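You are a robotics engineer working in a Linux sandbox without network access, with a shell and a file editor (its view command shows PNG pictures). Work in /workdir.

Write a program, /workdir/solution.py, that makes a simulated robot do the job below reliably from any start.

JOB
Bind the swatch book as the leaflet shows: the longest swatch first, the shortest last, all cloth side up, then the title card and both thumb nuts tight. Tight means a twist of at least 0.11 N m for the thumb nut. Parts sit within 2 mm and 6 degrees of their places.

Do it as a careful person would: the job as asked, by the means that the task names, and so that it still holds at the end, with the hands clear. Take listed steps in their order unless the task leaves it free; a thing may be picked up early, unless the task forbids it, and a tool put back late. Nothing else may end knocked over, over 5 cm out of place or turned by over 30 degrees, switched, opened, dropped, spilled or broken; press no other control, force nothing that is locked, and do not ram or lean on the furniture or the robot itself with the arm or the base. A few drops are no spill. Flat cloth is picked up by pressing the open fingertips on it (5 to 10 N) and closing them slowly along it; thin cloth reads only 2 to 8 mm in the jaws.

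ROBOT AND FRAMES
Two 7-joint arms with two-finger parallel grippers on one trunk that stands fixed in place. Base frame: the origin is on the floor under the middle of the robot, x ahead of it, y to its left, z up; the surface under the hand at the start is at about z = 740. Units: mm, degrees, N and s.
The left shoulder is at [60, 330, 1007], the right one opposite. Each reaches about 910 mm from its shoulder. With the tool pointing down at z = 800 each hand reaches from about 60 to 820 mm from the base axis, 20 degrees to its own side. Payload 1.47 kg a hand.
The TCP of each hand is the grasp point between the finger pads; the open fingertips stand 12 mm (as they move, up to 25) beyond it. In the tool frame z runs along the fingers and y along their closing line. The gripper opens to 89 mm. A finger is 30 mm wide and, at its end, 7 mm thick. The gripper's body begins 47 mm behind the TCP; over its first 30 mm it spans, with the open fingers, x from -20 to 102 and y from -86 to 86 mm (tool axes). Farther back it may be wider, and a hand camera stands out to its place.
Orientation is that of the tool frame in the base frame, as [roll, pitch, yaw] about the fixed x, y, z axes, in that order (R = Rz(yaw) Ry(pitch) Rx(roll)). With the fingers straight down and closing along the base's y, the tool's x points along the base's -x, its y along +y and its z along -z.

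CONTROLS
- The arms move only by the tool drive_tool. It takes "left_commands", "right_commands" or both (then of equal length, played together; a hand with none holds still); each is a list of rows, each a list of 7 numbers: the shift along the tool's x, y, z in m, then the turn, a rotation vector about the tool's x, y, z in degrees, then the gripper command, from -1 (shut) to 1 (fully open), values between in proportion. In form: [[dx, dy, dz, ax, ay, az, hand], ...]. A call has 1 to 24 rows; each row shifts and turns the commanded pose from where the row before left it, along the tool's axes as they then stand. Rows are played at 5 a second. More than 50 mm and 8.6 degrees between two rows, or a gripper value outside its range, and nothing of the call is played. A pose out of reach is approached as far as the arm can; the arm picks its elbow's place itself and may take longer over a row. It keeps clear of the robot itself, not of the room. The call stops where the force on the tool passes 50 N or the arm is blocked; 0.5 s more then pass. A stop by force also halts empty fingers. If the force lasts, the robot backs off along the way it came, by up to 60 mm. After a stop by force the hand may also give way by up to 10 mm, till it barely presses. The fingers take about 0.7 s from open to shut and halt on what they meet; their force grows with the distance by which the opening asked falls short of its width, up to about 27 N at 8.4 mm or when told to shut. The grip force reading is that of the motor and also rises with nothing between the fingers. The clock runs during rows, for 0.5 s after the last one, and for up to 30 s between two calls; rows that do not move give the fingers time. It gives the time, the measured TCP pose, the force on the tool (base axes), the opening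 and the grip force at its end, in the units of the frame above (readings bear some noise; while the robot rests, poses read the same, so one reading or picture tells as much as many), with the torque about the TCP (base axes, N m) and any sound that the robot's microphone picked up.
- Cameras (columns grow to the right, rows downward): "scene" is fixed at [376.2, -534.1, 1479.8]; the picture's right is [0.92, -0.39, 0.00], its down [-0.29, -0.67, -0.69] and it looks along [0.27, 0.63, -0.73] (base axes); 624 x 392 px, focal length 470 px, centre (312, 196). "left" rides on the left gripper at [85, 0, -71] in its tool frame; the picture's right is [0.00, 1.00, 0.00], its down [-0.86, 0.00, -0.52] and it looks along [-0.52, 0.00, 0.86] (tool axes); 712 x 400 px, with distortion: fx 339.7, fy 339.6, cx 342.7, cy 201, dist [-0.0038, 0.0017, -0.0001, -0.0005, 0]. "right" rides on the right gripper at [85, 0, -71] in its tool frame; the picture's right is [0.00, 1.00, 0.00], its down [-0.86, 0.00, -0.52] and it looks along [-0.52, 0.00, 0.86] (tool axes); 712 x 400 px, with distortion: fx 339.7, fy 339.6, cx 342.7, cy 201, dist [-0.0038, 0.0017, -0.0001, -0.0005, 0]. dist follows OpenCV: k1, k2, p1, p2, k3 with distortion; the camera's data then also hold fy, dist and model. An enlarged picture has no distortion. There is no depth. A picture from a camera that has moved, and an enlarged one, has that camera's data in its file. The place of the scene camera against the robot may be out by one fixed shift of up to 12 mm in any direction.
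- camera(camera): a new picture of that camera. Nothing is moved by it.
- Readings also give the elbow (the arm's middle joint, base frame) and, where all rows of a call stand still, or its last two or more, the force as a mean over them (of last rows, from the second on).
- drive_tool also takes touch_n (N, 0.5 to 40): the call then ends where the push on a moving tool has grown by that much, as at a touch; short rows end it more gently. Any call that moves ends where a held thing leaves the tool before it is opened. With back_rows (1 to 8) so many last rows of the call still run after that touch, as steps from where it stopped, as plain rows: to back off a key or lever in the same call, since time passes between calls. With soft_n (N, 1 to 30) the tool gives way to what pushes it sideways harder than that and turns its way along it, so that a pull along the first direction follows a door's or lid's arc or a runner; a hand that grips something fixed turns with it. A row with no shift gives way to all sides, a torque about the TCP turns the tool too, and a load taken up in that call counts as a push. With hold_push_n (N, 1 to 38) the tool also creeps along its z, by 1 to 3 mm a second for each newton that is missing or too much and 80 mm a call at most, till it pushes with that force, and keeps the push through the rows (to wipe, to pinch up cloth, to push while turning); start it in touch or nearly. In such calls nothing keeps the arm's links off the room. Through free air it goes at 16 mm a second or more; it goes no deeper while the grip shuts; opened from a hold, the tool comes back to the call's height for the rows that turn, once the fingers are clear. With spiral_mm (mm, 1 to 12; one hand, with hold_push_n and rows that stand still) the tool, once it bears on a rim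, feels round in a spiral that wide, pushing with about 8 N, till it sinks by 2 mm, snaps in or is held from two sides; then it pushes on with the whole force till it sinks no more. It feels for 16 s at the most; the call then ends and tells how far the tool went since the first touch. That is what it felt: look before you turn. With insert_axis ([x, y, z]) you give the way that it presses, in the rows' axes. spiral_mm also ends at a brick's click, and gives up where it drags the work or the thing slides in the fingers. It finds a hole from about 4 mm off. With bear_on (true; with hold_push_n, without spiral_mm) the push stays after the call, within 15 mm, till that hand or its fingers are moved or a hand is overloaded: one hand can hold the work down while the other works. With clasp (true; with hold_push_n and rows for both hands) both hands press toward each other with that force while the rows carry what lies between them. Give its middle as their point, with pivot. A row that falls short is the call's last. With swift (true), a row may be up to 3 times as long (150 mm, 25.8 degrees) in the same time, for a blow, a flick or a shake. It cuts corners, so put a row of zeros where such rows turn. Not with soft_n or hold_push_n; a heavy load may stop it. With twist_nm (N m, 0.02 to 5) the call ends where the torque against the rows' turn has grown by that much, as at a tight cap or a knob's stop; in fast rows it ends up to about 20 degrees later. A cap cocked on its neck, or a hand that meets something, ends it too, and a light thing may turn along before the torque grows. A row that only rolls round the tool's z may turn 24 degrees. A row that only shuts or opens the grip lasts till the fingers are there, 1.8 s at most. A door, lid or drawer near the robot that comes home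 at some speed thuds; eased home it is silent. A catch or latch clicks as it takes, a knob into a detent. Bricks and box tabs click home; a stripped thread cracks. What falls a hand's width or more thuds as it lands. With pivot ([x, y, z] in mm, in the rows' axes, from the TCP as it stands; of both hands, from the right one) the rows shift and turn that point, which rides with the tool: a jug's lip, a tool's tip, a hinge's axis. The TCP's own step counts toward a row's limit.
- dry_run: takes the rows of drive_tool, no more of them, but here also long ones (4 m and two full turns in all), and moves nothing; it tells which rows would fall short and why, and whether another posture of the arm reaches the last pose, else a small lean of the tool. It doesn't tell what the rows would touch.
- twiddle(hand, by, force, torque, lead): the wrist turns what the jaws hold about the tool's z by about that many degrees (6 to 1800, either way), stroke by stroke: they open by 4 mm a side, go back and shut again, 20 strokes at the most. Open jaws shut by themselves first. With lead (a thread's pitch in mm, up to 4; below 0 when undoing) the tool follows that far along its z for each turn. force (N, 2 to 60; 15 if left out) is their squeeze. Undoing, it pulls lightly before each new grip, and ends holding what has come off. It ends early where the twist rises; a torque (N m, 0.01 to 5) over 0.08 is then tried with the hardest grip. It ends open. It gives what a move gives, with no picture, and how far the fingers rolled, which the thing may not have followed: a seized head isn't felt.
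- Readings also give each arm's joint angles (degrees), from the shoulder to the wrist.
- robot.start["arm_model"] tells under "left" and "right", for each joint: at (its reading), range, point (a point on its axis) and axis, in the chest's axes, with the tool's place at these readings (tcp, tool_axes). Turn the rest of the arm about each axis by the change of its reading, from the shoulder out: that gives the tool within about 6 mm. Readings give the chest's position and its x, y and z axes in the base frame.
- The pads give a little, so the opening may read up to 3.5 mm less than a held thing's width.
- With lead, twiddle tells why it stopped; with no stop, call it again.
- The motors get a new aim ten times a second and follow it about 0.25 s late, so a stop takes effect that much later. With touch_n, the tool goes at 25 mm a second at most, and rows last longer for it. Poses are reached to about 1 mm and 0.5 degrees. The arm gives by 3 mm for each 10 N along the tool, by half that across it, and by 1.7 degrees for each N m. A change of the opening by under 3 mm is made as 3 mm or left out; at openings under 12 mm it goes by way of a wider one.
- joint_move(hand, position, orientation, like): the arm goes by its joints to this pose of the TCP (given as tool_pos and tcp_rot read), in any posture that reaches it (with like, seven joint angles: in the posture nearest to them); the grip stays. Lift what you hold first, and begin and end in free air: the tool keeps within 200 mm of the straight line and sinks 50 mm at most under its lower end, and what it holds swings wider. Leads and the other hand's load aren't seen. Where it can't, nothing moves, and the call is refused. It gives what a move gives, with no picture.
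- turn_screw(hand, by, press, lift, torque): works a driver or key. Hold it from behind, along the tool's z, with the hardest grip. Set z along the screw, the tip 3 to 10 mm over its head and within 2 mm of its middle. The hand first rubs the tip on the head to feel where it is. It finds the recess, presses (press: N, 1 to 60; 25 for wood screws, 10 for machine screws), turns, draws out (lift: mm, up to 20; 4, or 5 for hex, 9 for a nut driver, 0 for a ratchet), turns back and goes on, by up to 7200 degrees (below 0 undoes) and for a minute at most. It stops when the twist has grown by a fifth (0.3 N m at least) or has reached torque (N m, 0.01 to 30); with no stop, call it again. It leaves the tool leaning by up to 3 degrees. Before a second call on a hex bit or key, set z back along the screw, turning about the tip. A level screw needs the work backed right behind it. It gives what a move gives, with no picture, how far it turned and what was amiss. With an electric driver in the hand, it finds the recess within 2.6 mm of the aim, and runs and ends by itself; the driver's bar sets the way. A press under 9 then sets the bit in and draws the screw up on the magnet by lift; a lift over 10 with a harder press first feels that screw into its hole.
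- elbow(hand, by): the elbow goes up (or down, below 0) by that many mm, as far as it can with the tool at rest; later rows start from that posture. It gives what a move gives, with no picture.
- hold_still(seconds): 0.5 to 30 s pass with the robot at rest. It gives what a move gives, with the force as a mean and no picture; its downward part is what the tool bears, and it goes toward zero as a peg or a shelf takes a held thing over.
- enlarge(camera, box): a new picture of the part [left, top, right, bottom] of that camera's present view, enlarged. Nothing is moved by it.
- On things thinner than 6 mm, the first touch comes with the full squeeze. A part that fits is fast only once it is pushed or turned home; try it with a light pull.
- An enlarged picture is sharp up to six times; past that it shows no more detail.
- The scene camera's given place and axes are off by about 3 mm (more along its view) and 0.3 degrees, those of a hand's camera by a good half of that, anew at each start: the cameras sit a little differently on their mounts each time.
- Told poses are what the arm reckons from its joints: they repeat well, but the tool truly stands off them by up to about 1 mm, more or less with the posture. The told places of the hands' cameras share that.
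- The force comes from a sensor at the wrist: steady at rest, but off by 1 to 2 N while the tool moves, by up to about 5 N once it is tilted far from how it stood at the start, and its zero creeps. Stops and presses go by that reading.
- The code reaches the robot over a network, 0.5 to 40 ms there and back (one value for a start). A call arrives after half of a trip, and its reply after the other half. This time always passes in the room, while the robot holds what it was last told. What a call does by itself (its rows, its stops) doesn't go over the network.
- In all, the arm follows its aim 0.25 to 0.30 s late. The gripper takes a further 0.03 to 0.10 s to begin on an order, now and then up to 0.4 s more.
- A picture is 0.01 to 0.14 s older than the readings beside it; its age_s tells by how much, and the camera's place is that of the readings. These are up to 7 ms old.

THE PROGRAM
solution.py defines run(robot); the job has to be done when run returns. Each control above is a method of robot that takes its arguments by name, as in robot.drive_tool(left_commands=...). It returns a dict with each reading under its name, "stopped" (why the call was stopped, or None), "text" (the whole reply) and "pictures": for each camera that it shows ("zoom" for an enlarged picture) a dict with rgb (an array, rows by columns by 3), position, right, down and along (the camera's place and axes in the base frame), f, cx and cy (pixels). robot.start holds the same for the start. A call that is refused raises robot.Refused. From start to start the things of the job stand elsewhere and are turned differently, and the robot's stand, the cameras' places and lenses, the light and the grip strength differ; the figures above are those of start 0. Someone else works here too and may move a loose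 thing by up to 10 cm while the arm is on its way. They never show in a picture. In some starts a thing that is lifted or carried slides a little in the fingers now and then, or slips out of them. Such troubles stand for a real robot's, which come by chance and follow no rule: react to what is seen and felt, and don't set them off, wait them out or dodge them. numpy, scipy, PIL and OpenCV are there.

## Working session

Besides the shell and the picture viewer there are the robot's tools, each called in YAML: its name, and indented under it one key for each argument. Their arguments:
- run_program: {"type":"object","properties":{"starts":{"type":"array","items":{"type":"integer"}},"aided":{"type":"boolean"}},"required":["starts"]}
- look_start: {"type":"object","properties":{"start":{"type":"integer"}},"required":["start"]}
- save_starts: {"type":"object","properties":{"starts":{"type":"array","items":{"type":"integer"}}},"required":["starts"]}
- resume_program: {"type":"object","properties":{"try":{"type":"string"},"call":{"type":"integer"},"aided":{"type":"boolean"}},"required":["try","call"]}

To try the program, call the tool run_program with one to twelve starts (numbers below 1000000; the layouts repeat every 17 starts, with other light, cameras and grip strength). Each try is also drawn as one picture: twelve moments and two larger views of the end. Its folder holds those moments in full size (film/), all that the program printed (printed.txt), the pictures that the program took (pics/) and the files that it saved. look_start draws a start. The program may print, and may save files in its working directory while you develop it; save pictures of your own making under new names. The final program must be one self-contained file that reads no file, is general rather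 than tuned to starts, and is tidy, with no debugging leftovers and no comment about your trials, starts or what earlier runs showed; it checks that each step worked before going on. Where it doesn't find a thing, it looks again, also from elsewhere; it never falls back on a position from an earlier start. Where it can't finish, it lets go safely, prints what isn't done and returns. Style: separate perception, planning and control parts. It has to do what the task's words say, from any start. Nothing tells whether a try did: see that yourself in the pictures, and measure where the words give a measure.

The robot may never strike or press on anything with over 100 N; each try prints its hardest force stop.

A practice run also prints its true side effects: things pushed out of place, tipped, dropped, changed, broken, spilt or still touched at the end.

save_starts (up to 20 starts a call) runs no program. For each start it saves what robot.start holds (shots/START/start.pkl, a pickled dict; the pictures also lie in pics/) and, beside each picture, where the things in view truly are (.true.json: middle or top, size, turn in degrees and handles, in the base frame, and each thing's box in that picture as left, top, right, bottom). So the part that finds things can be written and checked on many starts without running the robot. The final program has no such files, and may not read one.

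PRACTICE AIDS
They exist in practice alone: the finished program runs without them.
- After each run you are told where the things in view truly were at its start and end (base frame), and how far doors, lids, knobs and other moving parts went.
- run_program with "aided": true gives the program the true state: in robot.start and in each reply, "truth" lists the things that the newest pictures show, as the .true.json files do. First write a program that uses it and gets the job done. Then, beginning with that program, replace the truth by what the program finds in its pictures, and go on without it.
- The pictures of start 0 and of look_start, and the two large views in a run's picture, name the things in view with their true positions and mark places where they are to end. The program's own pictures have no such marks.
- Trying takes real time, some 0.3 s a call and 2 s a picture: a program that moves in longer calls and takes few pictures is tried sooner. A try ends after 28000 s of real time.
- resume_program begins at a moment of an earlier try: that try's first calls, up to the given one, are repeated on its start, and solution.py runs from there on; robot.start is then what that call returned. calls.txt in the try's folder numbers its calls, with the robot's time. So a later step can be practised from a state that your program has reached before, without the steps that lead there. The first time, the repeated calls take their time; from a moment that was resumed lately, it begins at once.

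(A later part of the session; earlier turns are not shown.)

```bash
cd /workdir && cat src/h_job.py
```

```text
# ======================================================================================
# The job
# ======================================================================================

PARKING = {"left": (330, 500, 1000), "right": (330, -500, 1000)}
TABLE_SPOTS = ((650, 190), (650, -50), (650, 430), (760, 190), (470, 190), (470, -200))     # in the base frame
BOOK_SPOTS = ((-70, 0), (-70, 100), (-70, -100), (-170, 0), (30, 0))            # in the book's frame
BOARD_SPOTS = ((-50, 0), (-50, 290), (80, 120), (80, -220), (-50, -290))
FURTHER_SPOTS = ((-130, -190), (-50, -520), (-250, -450), (-250, -150), (-250, 150), (-130, 190), (-50, 520),
                 (-250, 450), (80, 400), (80, -450))
TAIL_SPOTS = ((-60, 0, 0), (-30, 70, 0), (-90, -70, 0))                         # in a card's frame
SURVEY_HEIGHT, TRAVEL_HEIGHT = 310.0, 75.0     # of the camera and of the empty hand over the table
IN_JAWS, ON_STACK = (3, 0.3, 5, 2, 5, 1), (1, 1, 4, 1.5, 2, 2)                  # how loosely a card's pose is known
CLEARANCE = 14.0
TOUCH = 6.0
TIGHT = 0.15
TRIES = 12


class Unfinished(Exception):
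    """The job can't be brought to its end."""


class Workplace:
    """Both arms and what they have seen. One arm works at a time; the other waits aside."""

    def __init__(self, robot):
        self.scene = Scene()
        self.arms = {hand: Arm(robot, hand) for hand in HANDS}
        self.arm = None
        self.held = self.grip = self.last_nut_spot = None
        self.slides = []                       # those that were tried: (from where, which way)

    # ---- getting about

    def prepare(self):
        for self.arm in reversed(self.arms.values()):
            self.arm.unwind()
            self.park()

    def park(self):
        self.go(shift(*PARKING[self.arm.hand]) @ leaning(0))
        self.arm.untwist()

    def relief(self, *without):
        return Relief(self.scene, (self.held, *without), berth=FINGER_GAP) if self.scene.leaflet is not None else None

    def travel(self, hand, tool):
        if hand != self.arm.hand or (self.arm.twisted and not self.held):
            self.park()
            self.arm = self.arms[hand]
        self.go(tool)

    def go(self, tool):
        """An empty hand opens wide and travels high; a loaded one stays low, so that a fall is short."""
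        if self.held:
            load = np.vstack([gripper_points(round(self.grip.width)),
                              carry(inverse(self.grip.hold), box_points(self.held.box))])
            lowest = -np.inf
        else:
            self.arm.opening, load, lowest = OPEN, gripper_points(round(OPEN)), self.scene.table + TRAVEL_HEIGHT
        self.arm.move(*route(self.arm.hand, self.arm.tool, tool, self.relief(), load, CLEARANCE, lowest))

    # ---- looking

    def views(self, spots, height=SURVEY_HEIGHT, hands=HANDS):
        """Pictures from over those of the spots that a hand can look at."""
        for spot in spots:
            place = viewpoint(np.array([*spot[:2], self.scene.table]), height, self.arm.hand, self.relief(), hands)
            if place:
                self.travel(*place)
                yield self.arm.look()

    def around_book(self, spots):
        return [carry(self.scene.book, (*spot, 0)) for spot in spots]

    def sight_posts(self, view, search, places=HOLE_PLACES, height_known=True):
        """Takes the book's pose anew from its posts; tells whether they showed."""
        loose = (3, 3, 0.01 if height_known else 3, 0.01, 0.01, 2 if len(places) > 1 else 0.01)
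        pose = locate(view, lambda *at: post_edges(*at, places), self.scene.book, search, loose, 0.5)
        if pose is not None:
            self.scene.set_book(pose)
        return pose is not None

    def find_the_book(self, spots):
        """Finds the book by its rails and then, from close by, by its posts; tells whether it did."""
        scene = self.scene
        known = scene.book is not None
        for view in self.views(spots):
            pose = find_book(view, scene.table)
            if pose is not None and not view.shows(carry(pose, box_of(RAILS[2], RAIL_TOP, RAIL_TOP) + (25, 0, 0))):
                pose = find_book(next(self.views([carry(pose, (-40, 0, 0))]), view), scene.table)
            if pose is None and known:
                pose = locate(view, rail_edges, scene.book, 2, (1, 1, 0.2, 0.1, 0.1, 0.5), 0.55)
            if pose is None:
                continue
            if known and scene.on_posts(pose, 4):
                return True
            scene.set_book(pose)
            tool = scene.book @ shift(-30, 0, 50) @ leaning(10)
            self.travel(min(HANDS, key=lambda hand: strain(hand, tool) + (hand != self.arm.hand)), tool)
            view = self.arm.look_closely(carry(scene.book, box_of((-20, -38, 20, 38), -10, 0)))
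            if self.sight_posts(view, 9, height_known=known) or known:
                return True
        return False

    def survey(self):
        scene = self.scene
        if not self.find_the_book(TABLE_SPOTS):
            raise Unfinished("the book's back and its posts were not found")
        scene.table = scene.book[2, 3] - POST_HEIGHT - BACK_THICKNESS - BOARD_THICKNESS
        views = list(self.views(self.around_book(BOARD_SPOTS)))
        scene.leaflet = find_leaflet(views, scene.book, scene.table)
        for view in views:
            scene.take_in_cards(view)
        for view in views:
            scene.take_in_nuts(view)
        if not self.search(lambda: all(card.sharpness for card in scene.cards), self.around_book(FURTHER_SPOTS)):
            raise Unfinished(f"{next(card for card in scene.cards if not card.sharpness).name} was not found")
        scene.note_blocks()

    def take_in(self, view):
        self.scene.take_in_cards(view)
        self.scene.take_in_nuts(view)

    def search(self, found, spots):
        """Looks at one spot after another until found() holds, and at each unmeasured swatch from above."""
        scene, views = self.scene, self.views(spots)
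        while not found():
            if scene.strangers and not all(card.sharpness for card in scene.cards):
                stranger = scene.strangers[0]
                for view in self.views(carry(stranger.pose, TAIL_SPOTS), 0.85 * SURVEY_HEIGHT):
                    self.take_in(view)
                    if stranger not in scene.strangers:
                        break
                else:
                    scene.strangers.remove(stranger)
                    scene.unmeasured.append(stranger)
                continue
            view = next(views, None)
            if view is None:
                return False
            self.take_in(view)
        return True

    def spots_from(self, point):
        """Where to seek a thing that was last at a point: there, around it, then everywhere."""
        everywhere = self.around_book(BOARD_SPOTS + FURTHER_SPOTS)
        return [point, *(point + ring(110, count=4)), *sorted(everywhere, key=lambda p: np.linalg.norm(p - point))]

    def confirm(self, thing, view):
        """Takes the pose of a thing anew from close by, and notes what lies around it."""
        if isinstance(thing, Card):
            pose = locate(view, thing.edges, thing.pose, 9, (4, 4, 5, 6, 6, 4), 0.75)
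        else:
            fit, thing.likeness = fit_nut(view, thing.pose[:3, 3], 9), np.inf
            pose = fit and fit.pose
        if pose is None:
            self.scene.lose(thing)
            self.take_in(view)
            raise Mishap(f"{thing.name} is no longer where it was")
        thing.pose, thing.sharpness = untilted(pose, UP, 1.5), np.inf
        self.take_in(view)
        thing.pose = (self.scene.settled_card if isinstance(thing, Card) else self.scene.settled_nut)(view, thing)

    # ---- taking and putting down

    def approach(self, thing, plan):
        """Brings a hand over a thing. plan() gives a grip or None; it is asked again after each look."""
        grip = plan()
        for _ in range(3):
            if grip and in_sight(raised(grip.tool, LOOK_HEIGHT), thing.pose[:3, 3]):
                self.travel(grip.hand, raised(grip.tool, LOOK_HEIGHT))
                view = self.arm.look()
            else:
                hands = [grip.hand] if grip else HANDS
                view = next(self.views([thing.pose[:3, 3]], 0.55 * SURVEY_HEIGHT, hands), None)
            if view:
                self.confirm(thing, view)
            looked_for, grip = grip, plan()
            if not grip or (looked_for and grip.hand == looked_for.hand):
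                break
        return grip

    def slide(self, thing, slide):
        """Slides a thing along. Where it sticks, that way isn't tried again."""
        self.slides.append((thing.pose, slide.way))
        self.travel(slide.hand, raised(slide.tool, 50))
        arm, ahead, stuck = self.arm, unit(slide.way), False
        arm.set_jaws(slide.opening)
        arm.move(raised(slide.tool, 2 * PUSH_DEPTH))
        arm.feel(slide.tool, TOUCH / 2, 1.5)
        if slide.presses:
            arm.drag(slide.way, TOUCH)
        else:
            stuck = arm.feel(shift(*slide.way) @ arm.tool, 0.7 * TOUCH, 3.0)
            arm.feel(shift(*-2 * ahead) @ arm.tool, TOUCH)
        short = np.linalg.norm(slide.way) - (arm.tool - slide.tool)[:3, 3] @ ahead if stuck else 0
        thing.pose, thing.sharpness = shift(*-short * ahead) @ slide.end, FAINT
        arm.ease()
        arm.move(raised(arm.tool, 40))
        if stuck:
            self.slides.append((thing.pose, slide.way))
            raise Mishap(f"{thing.name} stuck on its way")

    def pick_up(self, thing, grip):
        """Feels down beside the thing, to firm ground if the grip reaches that far, and shuts the jaws."""
        lookout = raised(grip.tool, LOOK_HEIGHT)
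        if grip.hand != self.arm.hand or self.arm.twisted or not close_to(self.arm.tool, lookout):
            self.travel(grip.hand, lookout)
        arm, tool = self.arm, grip.tool
        fingers = carry(tool, gripper_points(round(grip.opening)))
        room, ground = (self.relief(*without).room(fingers, 0) for without in ([thing], self.scene.loose))
        stretch = tip_reach(grip.width) - tip_reach(grip.opening)
        above = withdrawn(tool, grip.depth + 3)
        arm.opening = grip.opening
        arm.move(raised(above, max(arm.tool[2, 3] - above[2, 3] - 10, 0)), above)
        arm.settle(above, np.zeros(3), 1.2)
        touched = arm.feel(withdrawn(tool, -ground - 1) if ground < stretch + 0.7 and ground <= room else tool, TOUCH)
        if touched and arm.tool[2, 3] - tool[2, 3] + stretch > grip.depth - grip.least_depth + 1.5:
            self.scene.lose(thing)
            raise Mishap(f"the fingers met something beside {thing.name}")
        arm.set_jaws(0)
        hold = inverse(grip.pose) @ raised(tool, arm.tool[2, 3] - tool[2, 3])
        self.held, self.grip = thing, replace(grip, hold=hold)
        if not self.still_held():
            if arm.width < CARD_THICKNESS:                 # empty jaws rise before they open, or they would push
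                arm.move(raised(arm.tool, CLEARANCE))
            raise Mishap(f"the jaws missed {thing.name}")
        arm.ease()

    def still_held(self):
        return abs(self.arm.width - self.grip.width) < 4

    def held_pose(self):
        return self.arm.tool @ inverse(self.grip.hold)

    def let_go(self):
        """Opens the jaws a little and draws the hand straight up."""
        self.held.pose, self.held = self.held_pose(), None
        self.arm.set_jaws(self.grip.opening)
        self.arm.move(raised(self.arm.tool, 40))

    def lowest_tool(self, pose):
        """The tool's pose that brings the held thing to a pose, or as near over it as the fingers fit."""
        tool = pose @ self.grip.hold
        room = room_for_jaws(self.relief(), tool, self.grip.width, self.grip.opening, 2)
        return raised(tool, max(FINGER_GAP - room, 0))

    def put_down(self, pose):
        thing, tool = self.held, self.lowest_tool(pose)
        self.travel(self.arm.hand, raised(tool, CLEARANCE))
        self.arm.feel(raised(tool, -1), TOUCH / 2)
        self.let_go()
        thing.pose, thing.sharpness = pose if isinstance(thing, Card) else level_pose(pose[:3, 3]), FAINT

    def free_hand(self):
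        """What the hand still holds goes to a free place, or else back to where it was taken."""
        if self.held and self.still_held():
            places = free_places(self.scene, self.relief(), self.held) + [(99, self.grip.pose)]
            with suppress(Mishap):
                self.put_down(min(places, key=lambda at: at[0] + strain(self.arm.hand, at[1] @ self.grip.hold))[1])
        if self.held:
            self.scene.lose(self.held)
            self.let_go()

    def recover(self):
        """After a mishap the hand is freed, and the book is checked for having shifted."""
        self.free_hand()
        self.find_the_book(self.around_book(BOOK_SPOTS))


class Binder(Workplace):
    """The steps of the job."""

    def persist(self, step, *arguments):
        for attempt in range(TRIES):
            try:
                if attempt:
                    self.recover()
                return step(*arguments)
            except Mishap as mishap:
                print(f"Trying again: {mishap}.")
                last = mishap
        raise Unfinished(str(last))

    def take_or_shift(self, thing, goal=None):
        """Takes a thing with a grip that reaches the goal, and tells so. Where there is none, it sets the thing
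        down at a free place or slides it to where the jaws find room."""
        def grip_for(goals, pose, relief, final=False, least_depth=FIRM_DEPTH):
            there, depth = replace(thing, pose=pose), min(9.0, -self.scene.stack_top - 4)
            grips = card_grips(there, depth, least_depth, final) if isinstance(thing, Card) else nut_grips(there, final)
            return choose_grip(grips, goals, relief, self.arm.hand)

        def plan():
            relief = self.relief(thing)
            direct = goal is not None and grip_for([(0, goal)], thing.pose, relief, final=True)
            return direct or grip_for(free_places(self.scene, relief, thing), thing.pose, relief)

        grip = self.approach(thing, plan)
        if not grip:
            relief = self.relief(thing)
            places = free_places(self.scene, relief, thing)
            tried = [way for start, way in self.slides if distance(start, thing.pose) < 0.8 * SLIDE_STEP]
            slide = choose_slide(thing, lambda pose: grip_for(places, pose, relief), relief, self.arm.hand, tried)
            if slide:
                self.slide(thing, slide)
                return False
            grip = grip_for(places, thing.pose, relief, least_depth=BARE_DEPTH)
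        if not grip:
            raise Mishap(f"there is no room to take {thing.name}")
        self.pick_up(thing, grip)
        if grip.goal is not goal:
            self.put_down(grip.goal)
        return grip.goal is goal

    def fetch(self, thing, goal):
        """Gets a thing into a hand that reaches the goal, after clearing away what would be in its way."""
        for _ in range(6):
            obstacle = self.scene.obstacle_to(thing)
            if obstacle:
                self.take_or_shift(obstacle)
            elif self.take_or_shift(thing, goal):
                return
        raise Mishap(f"no hand brings {thing.name} to the posts")

    # ---- cards

    def bind(self, card):
        scene = self.scene
        if card.sharpness or not self.fell_onto_posts(card):
            self.seek(card)
            self.fetch(card, scene.book @ shift(-15))
            if not any(self.thread(card) for _ in range(3)):
                raise Mishap(f"{card.name} would not go onto the posts")
            self.let_go()
        seat = scene.next_seat
        pose = self.sight_card(card.stacked_edges, seat, ON_STACK)
        threaded = pose is not None and scene.on_posts(pose, 4) and pose[2, 3] < scene.book[2, 3] + 1
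        if not threaded or (abs(pose[2, 3] - seat[2, 3]) > 1.5 and not self.press_home(seat)):
            scene.lose(card)
            raise Mishap(f"{card.name} doesn't lie on the stack")
        if abs(carry(inverse(seat) @ pose, card.box.mean(0))[1]) > 1.2 and self.square(card, seat):
            pose = self.sight_card(card.stacked_edges, seat, ON_STACK)
        if pose is None or not scene.on_posts(pose, 4):
            scene.lose(card)
            raise Mishap(f"{card.name} has left the posts")
        card.pose = level_pose(seat[:3, 3], heading_of(pose[:3, 0]))
        scene.cards.remove(card)
        scene.bound.append(card)

    def fell_onto_posts(self, card):
        scene = self.scene
        if not scene.on_posts(card.pose, 20):
            return False
        self.travel(*viewpoint(scene.book[:3, 3], 120, self.arm.hand, self.relief()))
        pose = self.sight_card(card.stacked_edges, scene.next_seat, ON_STACK)
        return pose is not None and scene.on_posts(pose, 2.5) and -1.5 < (pose - scene.next_seat)[2, 3]

    def seek(self, card):
        if not self.search(lambda: card.sharpness, self.spots_from(carry(card.pose, (-40, 0, 0)))):
            if len(self.scene.unmeasured) != 1 or card.is_title:
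                raise Unfinished(f"{card.name} was not found")
            card.pose, card.sharpness = self.scene.unmeasured.pop().pose, FAINT

    def sight_card(self, model, guess, loose):
        view = self.arm.look_closely(carry(guess, box_of((-42, -38, 20, 38), 0, 0)))
        return locate(view, model, guess, 3, loose, 0.45)

    def press_home(self, seat):
        """Presses on the top card with the shut fingertips, between the posts; tells whether it is at its seat."""
        arm, lookout = self.arm, self.arm.tool
        tools = [seat @ shift(-2) @ on_corner(lean, 0) for lean in (10, 20, 30, 40)]
        tool = min(tools, key=lambda tool: strain(arm.hand, tool))
        over_tips = raised(tool, self.scene.book[2, 3] - seat[2, 3] + 8)
        arm.set_jaws(0)
        arm.move(raised(over_tips, 10), over_tips)
        arm.feel(raised(tool, -6), 2 * TOUCH)
        miss = arm.tool[2, 3] - tool[2, 3]
        arm.move(over_tips, lookout)
        return -2.4 < miss < 1.2

    def square(self, card, seat):
        """Shuts the jaws once on the sides of a card that lies askew on the posts; tells whether there was room."""
        arm, lookout, relief = self.arm, self.arm.tool, self.relief(card)
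        grips = card_grips(replace(card, pose=seat), CARD_THICKNESS + 1, 2.0, True)
        grip = choose_grip(grips, None, relief, arm.hand, [arm.hand])
        if grip:
            arm.opening = grip.opening
            arm.move(raised(grip.tool, 30))
            arm.settle(raised(grip.tool, 8), np.zeros(3), 0.5)
            arm.feel(grip.tool, TOUCH)
            arm.set_jaws(0)
            arm.set_jaws(grip.opening)
            arm.move(raised(grip.tool, 30), lookout)
        return grip is not None

    def thread(self, card):
        """Lowers the held card over both posts; tells whether they came through its holes."""
        scene, arm, grip = self.scene, self.arm, self.grip
        self.travel(arm.hand, scene.book @ shift(-28, 0, 12) @ grip.hold)
        view = arm.look_closely(carry(scene.book, box_of((-70, -36, 10, 36), -6, 12)))
        pose = locate(view, card.edges, self.held_pose(), 8, IN_JAWS, 0.5)
        if pose is None or not self.still_held():
            raise Mishap(f"{card.name} doesn't show in the jaws")
        if not self.sight_posts(view, 5):
            raise Mishap("the posts don't show")
        grip.hold = inverse(untilted(pose, self.held_pose()[:3, 2], 1.5)) @ arm.tool
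        over_tips = scene.book @ shift(z=CARD_THICKNESS + 4) @ grip.hold
        arm.move(raised(over_tips, 5))
        arm.settle(over_tips, inverse(grip.hold)[:3, 3], 0.6)
        arm.feel(self.lowest_tool(scene.next_seat), 2 * TOUCH)
        if not self.still_held():
            raise Mishap(f"{card.name} slipped out of the jaws")
        pose = self.sight_card(card.edges, self.held_pose(), IN_JAWS)
        return pose is not None and scene.on_posts(pose, 4) and pose[2, 3] < scene.book[2, 3] - 0.5

    # ---- nuts

    def close(self, y):
        """Puts a nut on the post at y, unless it has one, and turns it tight."""
        scene = self.scene
        scene.tight_posts.discard(y)
        if y in scene.closed_posts:
            self.reach_for_nut(y)
        else:
            post = carry(scene.book, (0, y, 0))
            self.search(lambda: len(scene.nuts + scene.closed_posts) > 1, self.spots_from(self.last_nut_spot))
            if not scene.nuts:
                raise Unfinished(f"{Nut.name} was not found")
            nut = min(scene.nuts, key=lambda nut: np.linalg.norm(nut.pose[:3, 3] - post))
            try:
                self.fetch(nut, scene.book @ shift(0, y, NUT_HEIGHT / 2))
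                self.set_on_post(nut, y)
            finally:
                self.last_nut_spot = (self.held_pose() if self.held else nut.pose)[:3, 3]
        bears = self.arm.run_down(THREAD_PITCH, TIGHT)
        self.arm.move(raised(self.arm.tool, 30))
        self.arm.unwind()
        pose = self.sight_nut(y)
        if not bears or carry(inverse(scene.book), pose[:3, 3])[2] > scene.stack_top + NUT_HEIGHT / 2 + 3:
            raise Mishap(f"{Nut.name} isn't tight yet")
        scene.tight_posts.add(y)

    def set_on_post(self, nut, y):
        """Lowers the held nut until it bears on the post's tip."""
        scene, arm, grip = self.scene, self.arm, self.grip
        self.travel(arm.hand, scene.book @ shift(-24, y, NUT_HEIGHT / 2 + 9) @ grip.hold)
        view = arm.look_closely(carry(scene.book, box_of((-36, y - 14, 6, y + 14), -6, 23)))
        pose = locate(view, Nut.edges, self.held_pose(), 5, (2, 0.3, 2, 0.5, 6, 0.1), 0.4)
        if pose is None or not self.still_held():
            raise Mishap(f"{nut.name} doesn't show in the jaws")
        in_tool = inverse(arm.tool) @ pose
        grip.hold = inverse(untilted(pose, UP, 3)) @ arm.tool
        if abs(in_tool[0, 3]) > 1.6 or angle_between(in_tool[:3, 2], -UP) > 6:
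            raise Mishap(f"{nut.name} sits askew in the jaws")
        if not self.sight_posts(view, 4, (y,)):
            raise Mishap("the post doesn't show")
        on_tip = scene.book @ shift(0, y, NUT_HEIGHT / 2) @ turn(x=180) @ shift(*-in_tool[:3, 3])
        arm.settle(raised(on_tip, 3), in_tool[:3, 3], 0.5)
        if not arm.feel(raised(on_tip, -7), TOUCH / 2, 1.0) or not self.still_held():
            raise Mishap(f"{nut.name} doesn't bear on the post")
        scene.nuts.remove(nut)
        scene.closed_posts.append(y)
        self.held = None

    def sight_nut(self, y):
        """The pose of the nut on the post at y: it lies where the line of sight passes the post."""
        scene = self.scene
        seat = scene.book @ shift(0, y, scene.stack_top + NUT_HEIGHT / 2)
        tool = raised(seat, 55) @ leaning(0)
        self.travel(min(HANDS, key=lambda hand: strain(hand, tool) + (hand != self.arm.hand)), tool)
        view = self.arm.look_closely(carry(seat, Nut.box * 1.6))
        pose = locate(view, Nut.edges, raised(seat, 2), 4, (0.05, 0.7, 4, 2, 2, 0.1), 0.5)
        if pose is None:
            scene.closed_posts.remove(y)
            self.last_nut_spot = seat[:3, 3]
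            raise Mishap(f"{Nut.name} doesn't sit on its post")
        return pose

    def reach_for_nut(self, y):
        """Brings the open jaws around a nut that is on its post."""
        middle = self.sight_nut(y)[:3, 3]
        tool = level_pose(middle, heading_of(self.scene.book[:3, 0])) @ nut_hold(*TURNING_STYLE)
        self.arm.opening = 2 * NUT_RADIUS + 9
        self.arm.move(raised(tool, 14))
        self.arm.settle(raised(tool, 14), np.zeros(3), 0.5)
        if self.arm.feel(tool, TOUCH):
            raise Mishap(f"the fingers met something beside {Nut.name}")

    # ---- the whole

    def work(self):
        self.prepare()
        self.survey()
        for card in list(self.scene.cards):
            self.persist(self.bind, card)
        self.last_nut_spot = self.scene.book[:3, 3]
        for y in (*HOLE_PLACES, HOLE_PLACES[0]):       # the second nut may take load off the first
            self.persist(self.close, y)
        self.park()

    def give_up(self):
        """Puts down what is held and draws the hand back."""
        for step in (self.free_hand, self.park):
            with suppress(Mishap, self.arm.robot.Refused):
                step()

    def left_to_do(self):
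        loose = [side for side, y in zip(("right", "left"), HOLE_PLACES) if y not in self.scene.tight_posts]
        return [f"bind {card.name}" for card in self.scene.cards] + [f"make the {side} nut tight" for side in loose]


def run(robot):
    binder = Binder(robot)
    try:
        binder.work()
        print("The book is bound and both nuts are tight.")
    except (Unfinished, Mishap, robot.Refused) as trouble:
        binder.give_up()
        print(f"Not done, because {trouble}. Left to do: {', '.join(binder.left_to_do())}.")
```

```bash
cd /workdir && cat src/a_head.py src/b_fit.py
```

```text
"""Binds the swatch book: swatches from the longest to the shortest, the title card, two thumb nuts.

Parts of this file:
  dimensions   of the parts and of the gripper
  perception   finds cards, posts, nuts and the leaflet in the hand cameras' pictures
  planning     chooses the hand, the grip and the places to look from and to put things down
  control      moves the arms
  the job      the steps, each with its check and its remedy

Lengths are in mm and angles in degrees. A pose is a 4 x 4 matrix in the base frame.
"""
from contextlib import suppress
from dataclasses import dataclass, replace
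from functools import lru_cache
from itertools import combinations, pairwise, product

import cv2
import numpy as np
from scipy import ndimage
from scipy.spatial import ConvexHull
from scipy.spatial.transform import Rotation

# ======================================================================================
# Dimensions
# ======================================================================================

# A card's frame lies on its top face midway between the holes: x to the header's end, z up.
SWATCH_LENGTHS = (198, 182, 166, 150, 134, 118, 102, 86, 70)
CARD_WIDTH, CARD_THICKNESS = 58.0, 3.0
HEADER_END, CLOTH_START, CLOTH_THICKNESS = 14.0, -8.3, 0.4
HOLE_PLACES, HOLE_RADIUS = (-18.0, 18.0), 3.1
TITLE_LENGTH, TITLE_LINES = 52, ((-21.3, -15.0), (-33.0, -26.7))
BLOCK_SIZE = (8.0, 22.0, 8.0)                  # a card waits on two blocks, HEADER_END from its ends

# The book's frame lies midway between the tips of the posts, turned like the cards on them.
# Rectangles are (lowest x, lowest y, highest x, highest y); profiles are (radius, height).
POST_HEIGHT, POST_PROFILE = 38.0, ((1.5, 0.0), (2.55, -1.2), (2.55, -9.0))
BACK, BACK_THICKNESS = (-191.0, -34.0, 17.0, 34.0), 3.5
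RAILS = ((-181, 34.5, 7, 44.5), (-181, -44.5, 7, -34.5), (17.5, -30, 27.5, 30), (-201.5, -30, -191.5, 30))
RAIL_HEIGHT = 5.0
RAIL_TOP = RAIL_HEIGHT - BACK_THICKNESS - POST_HEIGHT
BESIDE_RAILS = ((-195, 46, 30, 58), (-195, -58, 30, -46), (29, -46, 40, 46), (10, 33, 29, 46), (10, -46, 29, -33))
BOARD, BOARD_THICKNESS = (-216.0, -430.0, 104.0, 430.0), 9.0

# The leaflet's frame lies at the middle of its foot: x up its face, z out of it.
LEAFLET_WIDTH, LEAFLET_LENGTH, LEAFLET_SLOPE = 420.0, 297.0, 63.0

# A nut's frame lies in its middle, z along its bore.
NUT_RADIUS, NUT_HEIGHT, NUT_FACE, NUT_MOUTH = 8.5, 14.0, 7.5, 3.5
THREAD_PITCH = 0.8
NUT_PROFILE = ((NUT_FACE, 7.0), (NUT_RADIUS, 6.0), (NUT_RADIUS, -6.0), (NUT_FACE, -7.0))

TABLE_ABOUT = 740.0
HANDS = ("left", "right")
OPEN = 88.9
FINGER_HALF_WIDTH = 15.0
CAMERA_PLACE, CAMERA_SIGHT = np.array([85.0, 0.0, -70.5]), np.array([-0.44, 0.0, 0.9])     # in the tool frame
UP = np.array([0.0, 0.0, 1.0])


def tip_reach(opening):
    """How far the fingertips stand beyond the TCP; the fingers swing on 55 mm links."""
    return np.sqrt(55.0 ** 2 - (opening / 2 - 9.0) ** 2) - 29.85


def finger_boxes(opening):
    """The fingers as boxes (low corner, high corner) in the tool frame."""
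    inner, tip, half = opening / 2, tip_reach(opening), FINGER_HALF_WIDTH
    one = [((-half, inner, tip - 15), (half, inner + 7.7, tip)),
           ((-half, inner, tip - 36), (half, inner + 10, tip - 15)),
           ((-half, inner, tip - 62), (half, inner + 24, tip - 36)),
           ((-20, 0, -77), (20, inner + 42, -47))]
    return np.array(one + [((lo[0], -hi[1], lo[2]), (hi[0], -lo[1], hi[2])) for lo, hi in one], float)


BODY_BOXES = np.array([((-38, -52, -160), (38, 52, -77)), ((60, -20, -110), (108, 20, -47))], float)


# ======================================================================================
# Poses
# ======================================================================================

def unit(v):
    return v / (np.linalg.norm(v, axis=-1, keepdims=True) + 1e-12)


def shift(x=0.0, y=0.0, z=0.0):
    pose = np.eye(4)
    pose[:3, 3] = x, y, z
    return pose


def turn(x=0.0, y=0.0, z=0.0):
    """A turn given as a rotation vector."""
    pose = np.eye(4)
    pose[:3, :3] = Rotation.from_rotvec([x, y, z], degrees=True).as_matrix()
    return pose


def level_pose(point, heading=0.0):
    return shift(*point) @ turn(z=heading)


def inverse(pose):
    return np.linalg.inv(pose)


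def carry(pose, points):
    """Points given in the pose's own axes, in the axes that the pose is given in."""
    return np.asarray(points, float) @ pose[:3, :3].T + pose[:3, 3]


def raised(pose, height):
    return shift(z=height) @ pose


def heading_of(direction):
    return np.degrees(np.arctan2(direction[1], direction[0]))


def angle_between(a, b):
    return np.degrees(np.arccos(np.clip(unit(a) @ unit(b), -1, 1)))


def rotation_vector(pose):
    return Rotation.from_matrix(pose[:3, :3]).as_rotvec(degrees=True)


def swing(a, b):
    """The shortest turn that takes direction a to direction b."""
    return turn(*unit(np.cross(a, b)) * angle_between(a, b))


def untilted(pose, upward, tolerance):
    """The pose with its z swung onto a direction, if it is within tolerance of it: a slight tilt shows poorly."""
    if angle_between(pose[:3, 2], upward) > tolerance:
        return pose
    return shift(*pose[:3, 3]) @ swing(pose[:3, 2], upward) @ shift(*-pose[:3, 3]) @ pose


def distance(a, b):
    return np.linalg.norm(a[:3, 3] - b[:3, 3])


def corners(low, high):
    return np.array(list(product(*zip(low, high))), float)


def box_of(rectangle, bottom, top):
    return corners((*rectangle[:2], bottom), (*rectangle[2:], top))


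def box_points(box, step=4.0):
    """Points all over a box's underside and top."""
    low, high = box.min(0), box.max(0)
    xs, ys = (np.linspace(a, b, int((b - a) / step) + 2) for a, b in zip(low[:2], high[:2]))
    return np.array(list(product(xs, ys, (low[2], high[2]))))


def underside(box, step=4.0):
    return box_points(box, step)[::2]


def within(points, rectangle, margin=0.0):
    low, high = np.array(rectangle[:2]) - margin, np.array(rectangle[2:]) + margin
    return ((points[..., :2] >= low) & (points[..., :2] <= high)).all(-1)
# ======================================================================================
# Perception: pictures and the fitting of edges
# ======================================================================================

class View:
    """A hand camera's picture with its geometry. Channels: red, green, blue, brassiness."""

    def __init__(self, picture, tool, camera_place, opening=None):
        self.tool = tool
        self.eye = carry(tool, camera_place)
        self.axes = np.array([picture["right"], picture["down"], picture["along"]], float)
        self.focal = np.array([picture["f"], picture.get("fy", picture["f"])], float)
        self.centre = np.array([picture["cx"], picture["cy"]], float)
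        self.distortion = np.array(picture.get("dist", np.zeros(5)), float)
        rgb = cv2.GaussianBlur(np.asarray(picture["rgb"], np.float32), (0, 0), 0.6)
        red, green, blue = np.moveaxis(rgb, -1, 0)
        self.image = np.dstack([rgb, (np.minimum(red, 1.3 * green) - blue) / (red + blue + 12)])
        self.free = np.zeros(red.shape, np.uint8)
        self.free[2:-2, 2:-2] = 1
        if opening is not None:
            for low, high in finger_boxes(opening):
                self.paint(self.free, carry(tool, corners(low - 0.5, high + 0.5)), 0)

    def scale(self, point):
        """Pixels per mm at a point."""
        return self.focal[0] / max((point - self.eye) @ self.axes[2], 1.0)

    def project(self, points):
        local = (points - self.eye) @ self.axes.T
        flat = np.clip(local[..., :2] / np.maximum(local[..., 2:], 1.0), -3, 3)
        x, y = flat[..., 0], flat[..., 1]
        k1, k2, p1, p2, k3 = self.distortion
        r2 = x * x + y * y
        radial = 1 + r2 * (k1 + r2 * (k2 + r2 * k3))
        bent = np.stack([x * radial + 2 * p1 * x * y + p2 * (r2 + 2 * x * x),
                         y * radial + p1 * (r2 + 2 * y * y) + 2 * p2 * x * y], -1)
        return bent * self.focal + self.centre

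    def at_height(self, point, z):
        """Where the line of sight through a point passes the height z."""
        return self.eye + (point - self.eye) * (z - self.eye[2]) / (point[2] - self.eye[2])

    def paint(self, mask, points, value):
        outline = cv2.convexHull(np.round(self.project(points)).astype(np.int32))
        cv2.fillConvexPoly(mask, outline, value)

    def sample(self, pixels):
        """The channels at a table of pixels, and which of them the gripper leaves in sight."""
        pixels = np.ascontiguousarray(pixels, np.float32)
        values = cv2.remap(self.image, pixels, None, cv2.INTER_LINEAR, borderMode=cv2.BORDER_REPLICATE)
        return values, cv2.remap(self.free, pixels, None, cv2.INTER_NEAREST) > 0

    def shows(self, points):
        return self.sample(self.project(np.reshape(points, (1, -1, 3))))[1].all()

    def flatten(self, plane, xs, ys):
        """The picture as it lies in a pose's xy plane: rows along xs, columns along ys."""
        grid = np.stack(np.broadcast_arrays(xs[:, None], ys[None, :], 0.0), -1)
        return self.sample(self.project(carry(plane, grid)))

    def patch(self, plane, rectangle):
        """The colours in a rectangle of a pose's xy plane; not numbers where it is out of sight."""
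        x0, y0, x1, y1 = rectangle
        image, seen = self.flatten(plane, np.arange(x0, x1), np.arange(y0, y1))
        return image[seen][:, :3] if seen.mean() > 0.8 else np.full((1, 3), np.nan)


@dataclass
class Edge:
    """A run of points on a thing's edge, with the thing on its left as the camera sees it."""
    points: np.ndarray
    cue: str               # the thing is "lighter", "darker", another "colour", "brass" or glaring "shiny brass"
    wall: float = 0.0      # the depth of the side face under the edge, which blurs it where it shows
    weight: float = 1.0


@dataclass
class Fit:
    pose: np.ndarray
    support: float         # the share of the model's edges that the picture bears out


def straight(a, b, z=0.0, step=1.5):
    count = max(4, int(np.hypot(b[0] - a[0], b[1] - a[1]) / step))
    return np.linspace((*a, z), (*b, z), count)


def sides(rectangle, z=0.0, step=1.5, corner=2.0):
    """A rectangle's sides without its corners: at the highest x, the highest y, the lowest x, the lowest y."""
    x0, y0, x1, y1 = rectangle
    return [straight((x1, y0 + corner), (x1, y1 - corner), z, step),
            straight((x1 - corner, y1), (x0 + corner, y1), z, step),
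            straight((x0, y1 - corner), (x0, y0 + corner), z, step),
            straight((x0 + corner, y0), (x1 - corner, y0), z, step)]


def ring(radius, z=0.0, y=0.0, count=24):
    angles = np.arange(count) * 2 * np.pi / count
    return np.stack([radius * np.cos(angles), y + radius * np.sin(angles), np.full(count, z)], -1)


def silhouette(view, pose, profile, y=0.0, count=48):
    """The outline of a convex turned part, as points on it, from its lowest point on."""
    points = np.vstack([ring(radius, z, y, 48) for radius, z in profile])
    pixels = view.project(carry(pose, points))
    order = cv2.convexHull(pixels.astype(np.float32), clockwise=True, returnPoints=False)[:, 0]
    order = np.roll(order, -np.argmin(points[order, 2]))
    order = np.append(order, order[0])
    length = np.append(0, np.cumsum(np.linalg.norm(np.diff(pixels[order], axis=0), axis=1)))
    stations = np.linspace(0, length[-1], count, endpoint=False)
    return np.stack([np.interp(stations, length, points[order, axis]) for axis in range(3)], -1)


def contrast(inside, outside, level, cue):
    """How strongly the channels change from inside to outside in the way that the cue says."""
    change = inside - outside
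    if cue in ("lighter", "darker"):
        return change[..., :3].mean(-1) / (level + 12) * (1 if cue == "lighter" else -1)
    strength = np.linalg.norm(change[..., :3], axis=-1) / np.sqrt(3) / (level + 12)
    if cue == "colour":
        return strength
    glare = np.clip((inside[..., :3].min(-1) - 190) / 15, 0, 2) * (change[..., 2] > 0) * (cue == "shiny brass")
    return strength * np.clip(change[..., 3] / 0.04 + glare, -1, 1)


def outward(pixels):
    along = unit(np.gradient(pixels, axis=-2))
    return np.stack([-along[..., 1], along[..., 0]], -1)


def edge_scores(view, edges, poses, gap=1.5):
    """For each of many poses, how well the picture changes across the edges, gap pixels to either side."""
    poses = np.asarray(poses)
    scores = np.zeros(len(poses))
    for edge in edges:
        pixels = view.project(edge.points @ poses[:, :3, :3].transpose(0, 2, 1) + poses[:, None, :3, 3])
        across = gap * outward(pixels)
        (inside, seen_in), (outside, seen_out) = view.sample(pixels - across), view.sample(pixels + across)
        strength = contrast(inside, outside, (inside + outside)[..., :3].mean(-1) / 2, edge.cue)
        scores += edge.weight * (np.tanh(3 * strength) * (seen_in & seen_out)).sum(1)
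    return scores


def slide_to_edges(view, edges, pose, span, depths=(0.0,)):
    """Shifts the pose by up to span across the line of sight, to where its edges show best."""
    scale = view.scale(pose[:3, 3])
    steps = np.linspace(-span, span, 2 * int(np.clip(span * scale / 1.5, 2, 14)) + 1)
    axes = np.vstack([view.axes[:2], unit(pose[:3, 3] - view.eye)])
    poses = np.tile(pose, (len(steps) ** 2 * len(depths), 1, 1))
    poses[:, :3, 3] += np.array(list(product(steps, steps, depths))) @ axes
    return poses[np.argmax(edge_scores(view, edges, poses, max(1.5, (steps[1] - steps[0]) * scale)))]


def trace_edge(view, pose, edge, reach):
    """Seeks the edge across its expected line. For each point: the point, its normal, the pixel found,
    the edge's strength there, the width in which the side face shows, and the edge's weight."""
    pixels = view.project(carry(pose, edge.points))
    normals = outward(pixels)
    steps = np.arange(-reach - 2, reach + 3)
    profiles, seen = view.sample(pixels[:, None] + steps[None, :, None] * normals[:, None])
    profiles = ndimage.uniform_filter1d(profiles, 3, axis=0, mode="nearest")
    level = profiles[..., :3].mean(axis=(1, 2))[:, None]
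    strength = contrast(profiles[:, :-2], profiles[:, 2:], level, edge.cue)
    nearness = np.exp(-0.5 * (steps[2:-2] / reach) ** 2)
    peak = np.argmax(strength[:, 1:-1] * nearness, axis=1) + 1
    before, best, after = (strength[np.arange(len(peak)), peak + i] for i in (-1, 0, 1))
    between = 0.5 * (after - before) / np.maximum(2 * best - before - after, 1e-6)
    found = pixels + (steps[peak + 1] + np.clip(between, -1, 1))[:, None] * normals
    foot = view.project(carry(pose, edge.points - edge.wall * UP))
    face = np.maximum(((foot - pixels) * normals).sum(1), 0)
    return edge.points, normals, found, np.where(seen.all(1), best, np.nan), face, np.full(len(peak), edge.weight)


def fit_edges(view, model, start, loose, reach=2.0):
    """Moves a model from its start pose onto the picture's edges, which are at most reach away.
    loose tells how uncertain the start is, along and about its own axes."""
    pose, loose, scale = start, np.array(loose, float), view.scale(start[:3, 3])
    noise = max(0.35, 0.06 * scale)
    nudges = [shift(*0.1 * axis) for axis in np.eye(3)] + [turn(*0.1 * axis) for axis in np.eye(3)]

    def misses(trial):
        return ((found - view.project(carry(trial, points))) * normals).sum(1)

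    for share in (1.0, 0.6, 0.35, 0.2):
        band = int(np.clip(share * reach * scale, 2, 40))
        traces = [trace_edge(view, pose, edge, band) for edge in model(view, pose)]
        points, normals, found, strength, face, weight = (np.concatenate(part) for part in zip(*traces))
        seen, strength = np.isfinite(strength), np.nan_to_num(strength)
        trust = weight * np.clip(strength / 0.08, 0, 1) ** 2 / (1 + (face / (2 * noise)) ** 2)
        for spread in (0.5 * band, 0.25 * band, 0.1 * band):
            miss = misses(pose)
            slopes = np.stack([(miss - misses(pose @ nudge)) / 0.1 for nudge in nudges], -1)
            weights = trust / (1 + (miss / max(spread, noise)) ** 2) / (3 * noise) ** 2
            drift = inverse(start) @ pose
            drift = np.append(drift[:3, 3], rotation_vector(drift))
            step = np.linalg.solve(slopes.T @ (slopes * weights[:, None]) + np.diag(loose ** -2),
                                   slopes.T @ (miss * weights) - drift / loose ** 2)
            pose = pose @ shift(*step[:3]) @ turn(*step[3:])
    miss = misses(pose)
    borne_out = (strength > 0.03) & (miss > -3 * noise) & (miss < 3 * noise + face)
    return Fit(pose, weight[borne_out].sum() / max(weight[seen].sum(), 0.7 * weight.sum()))
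```

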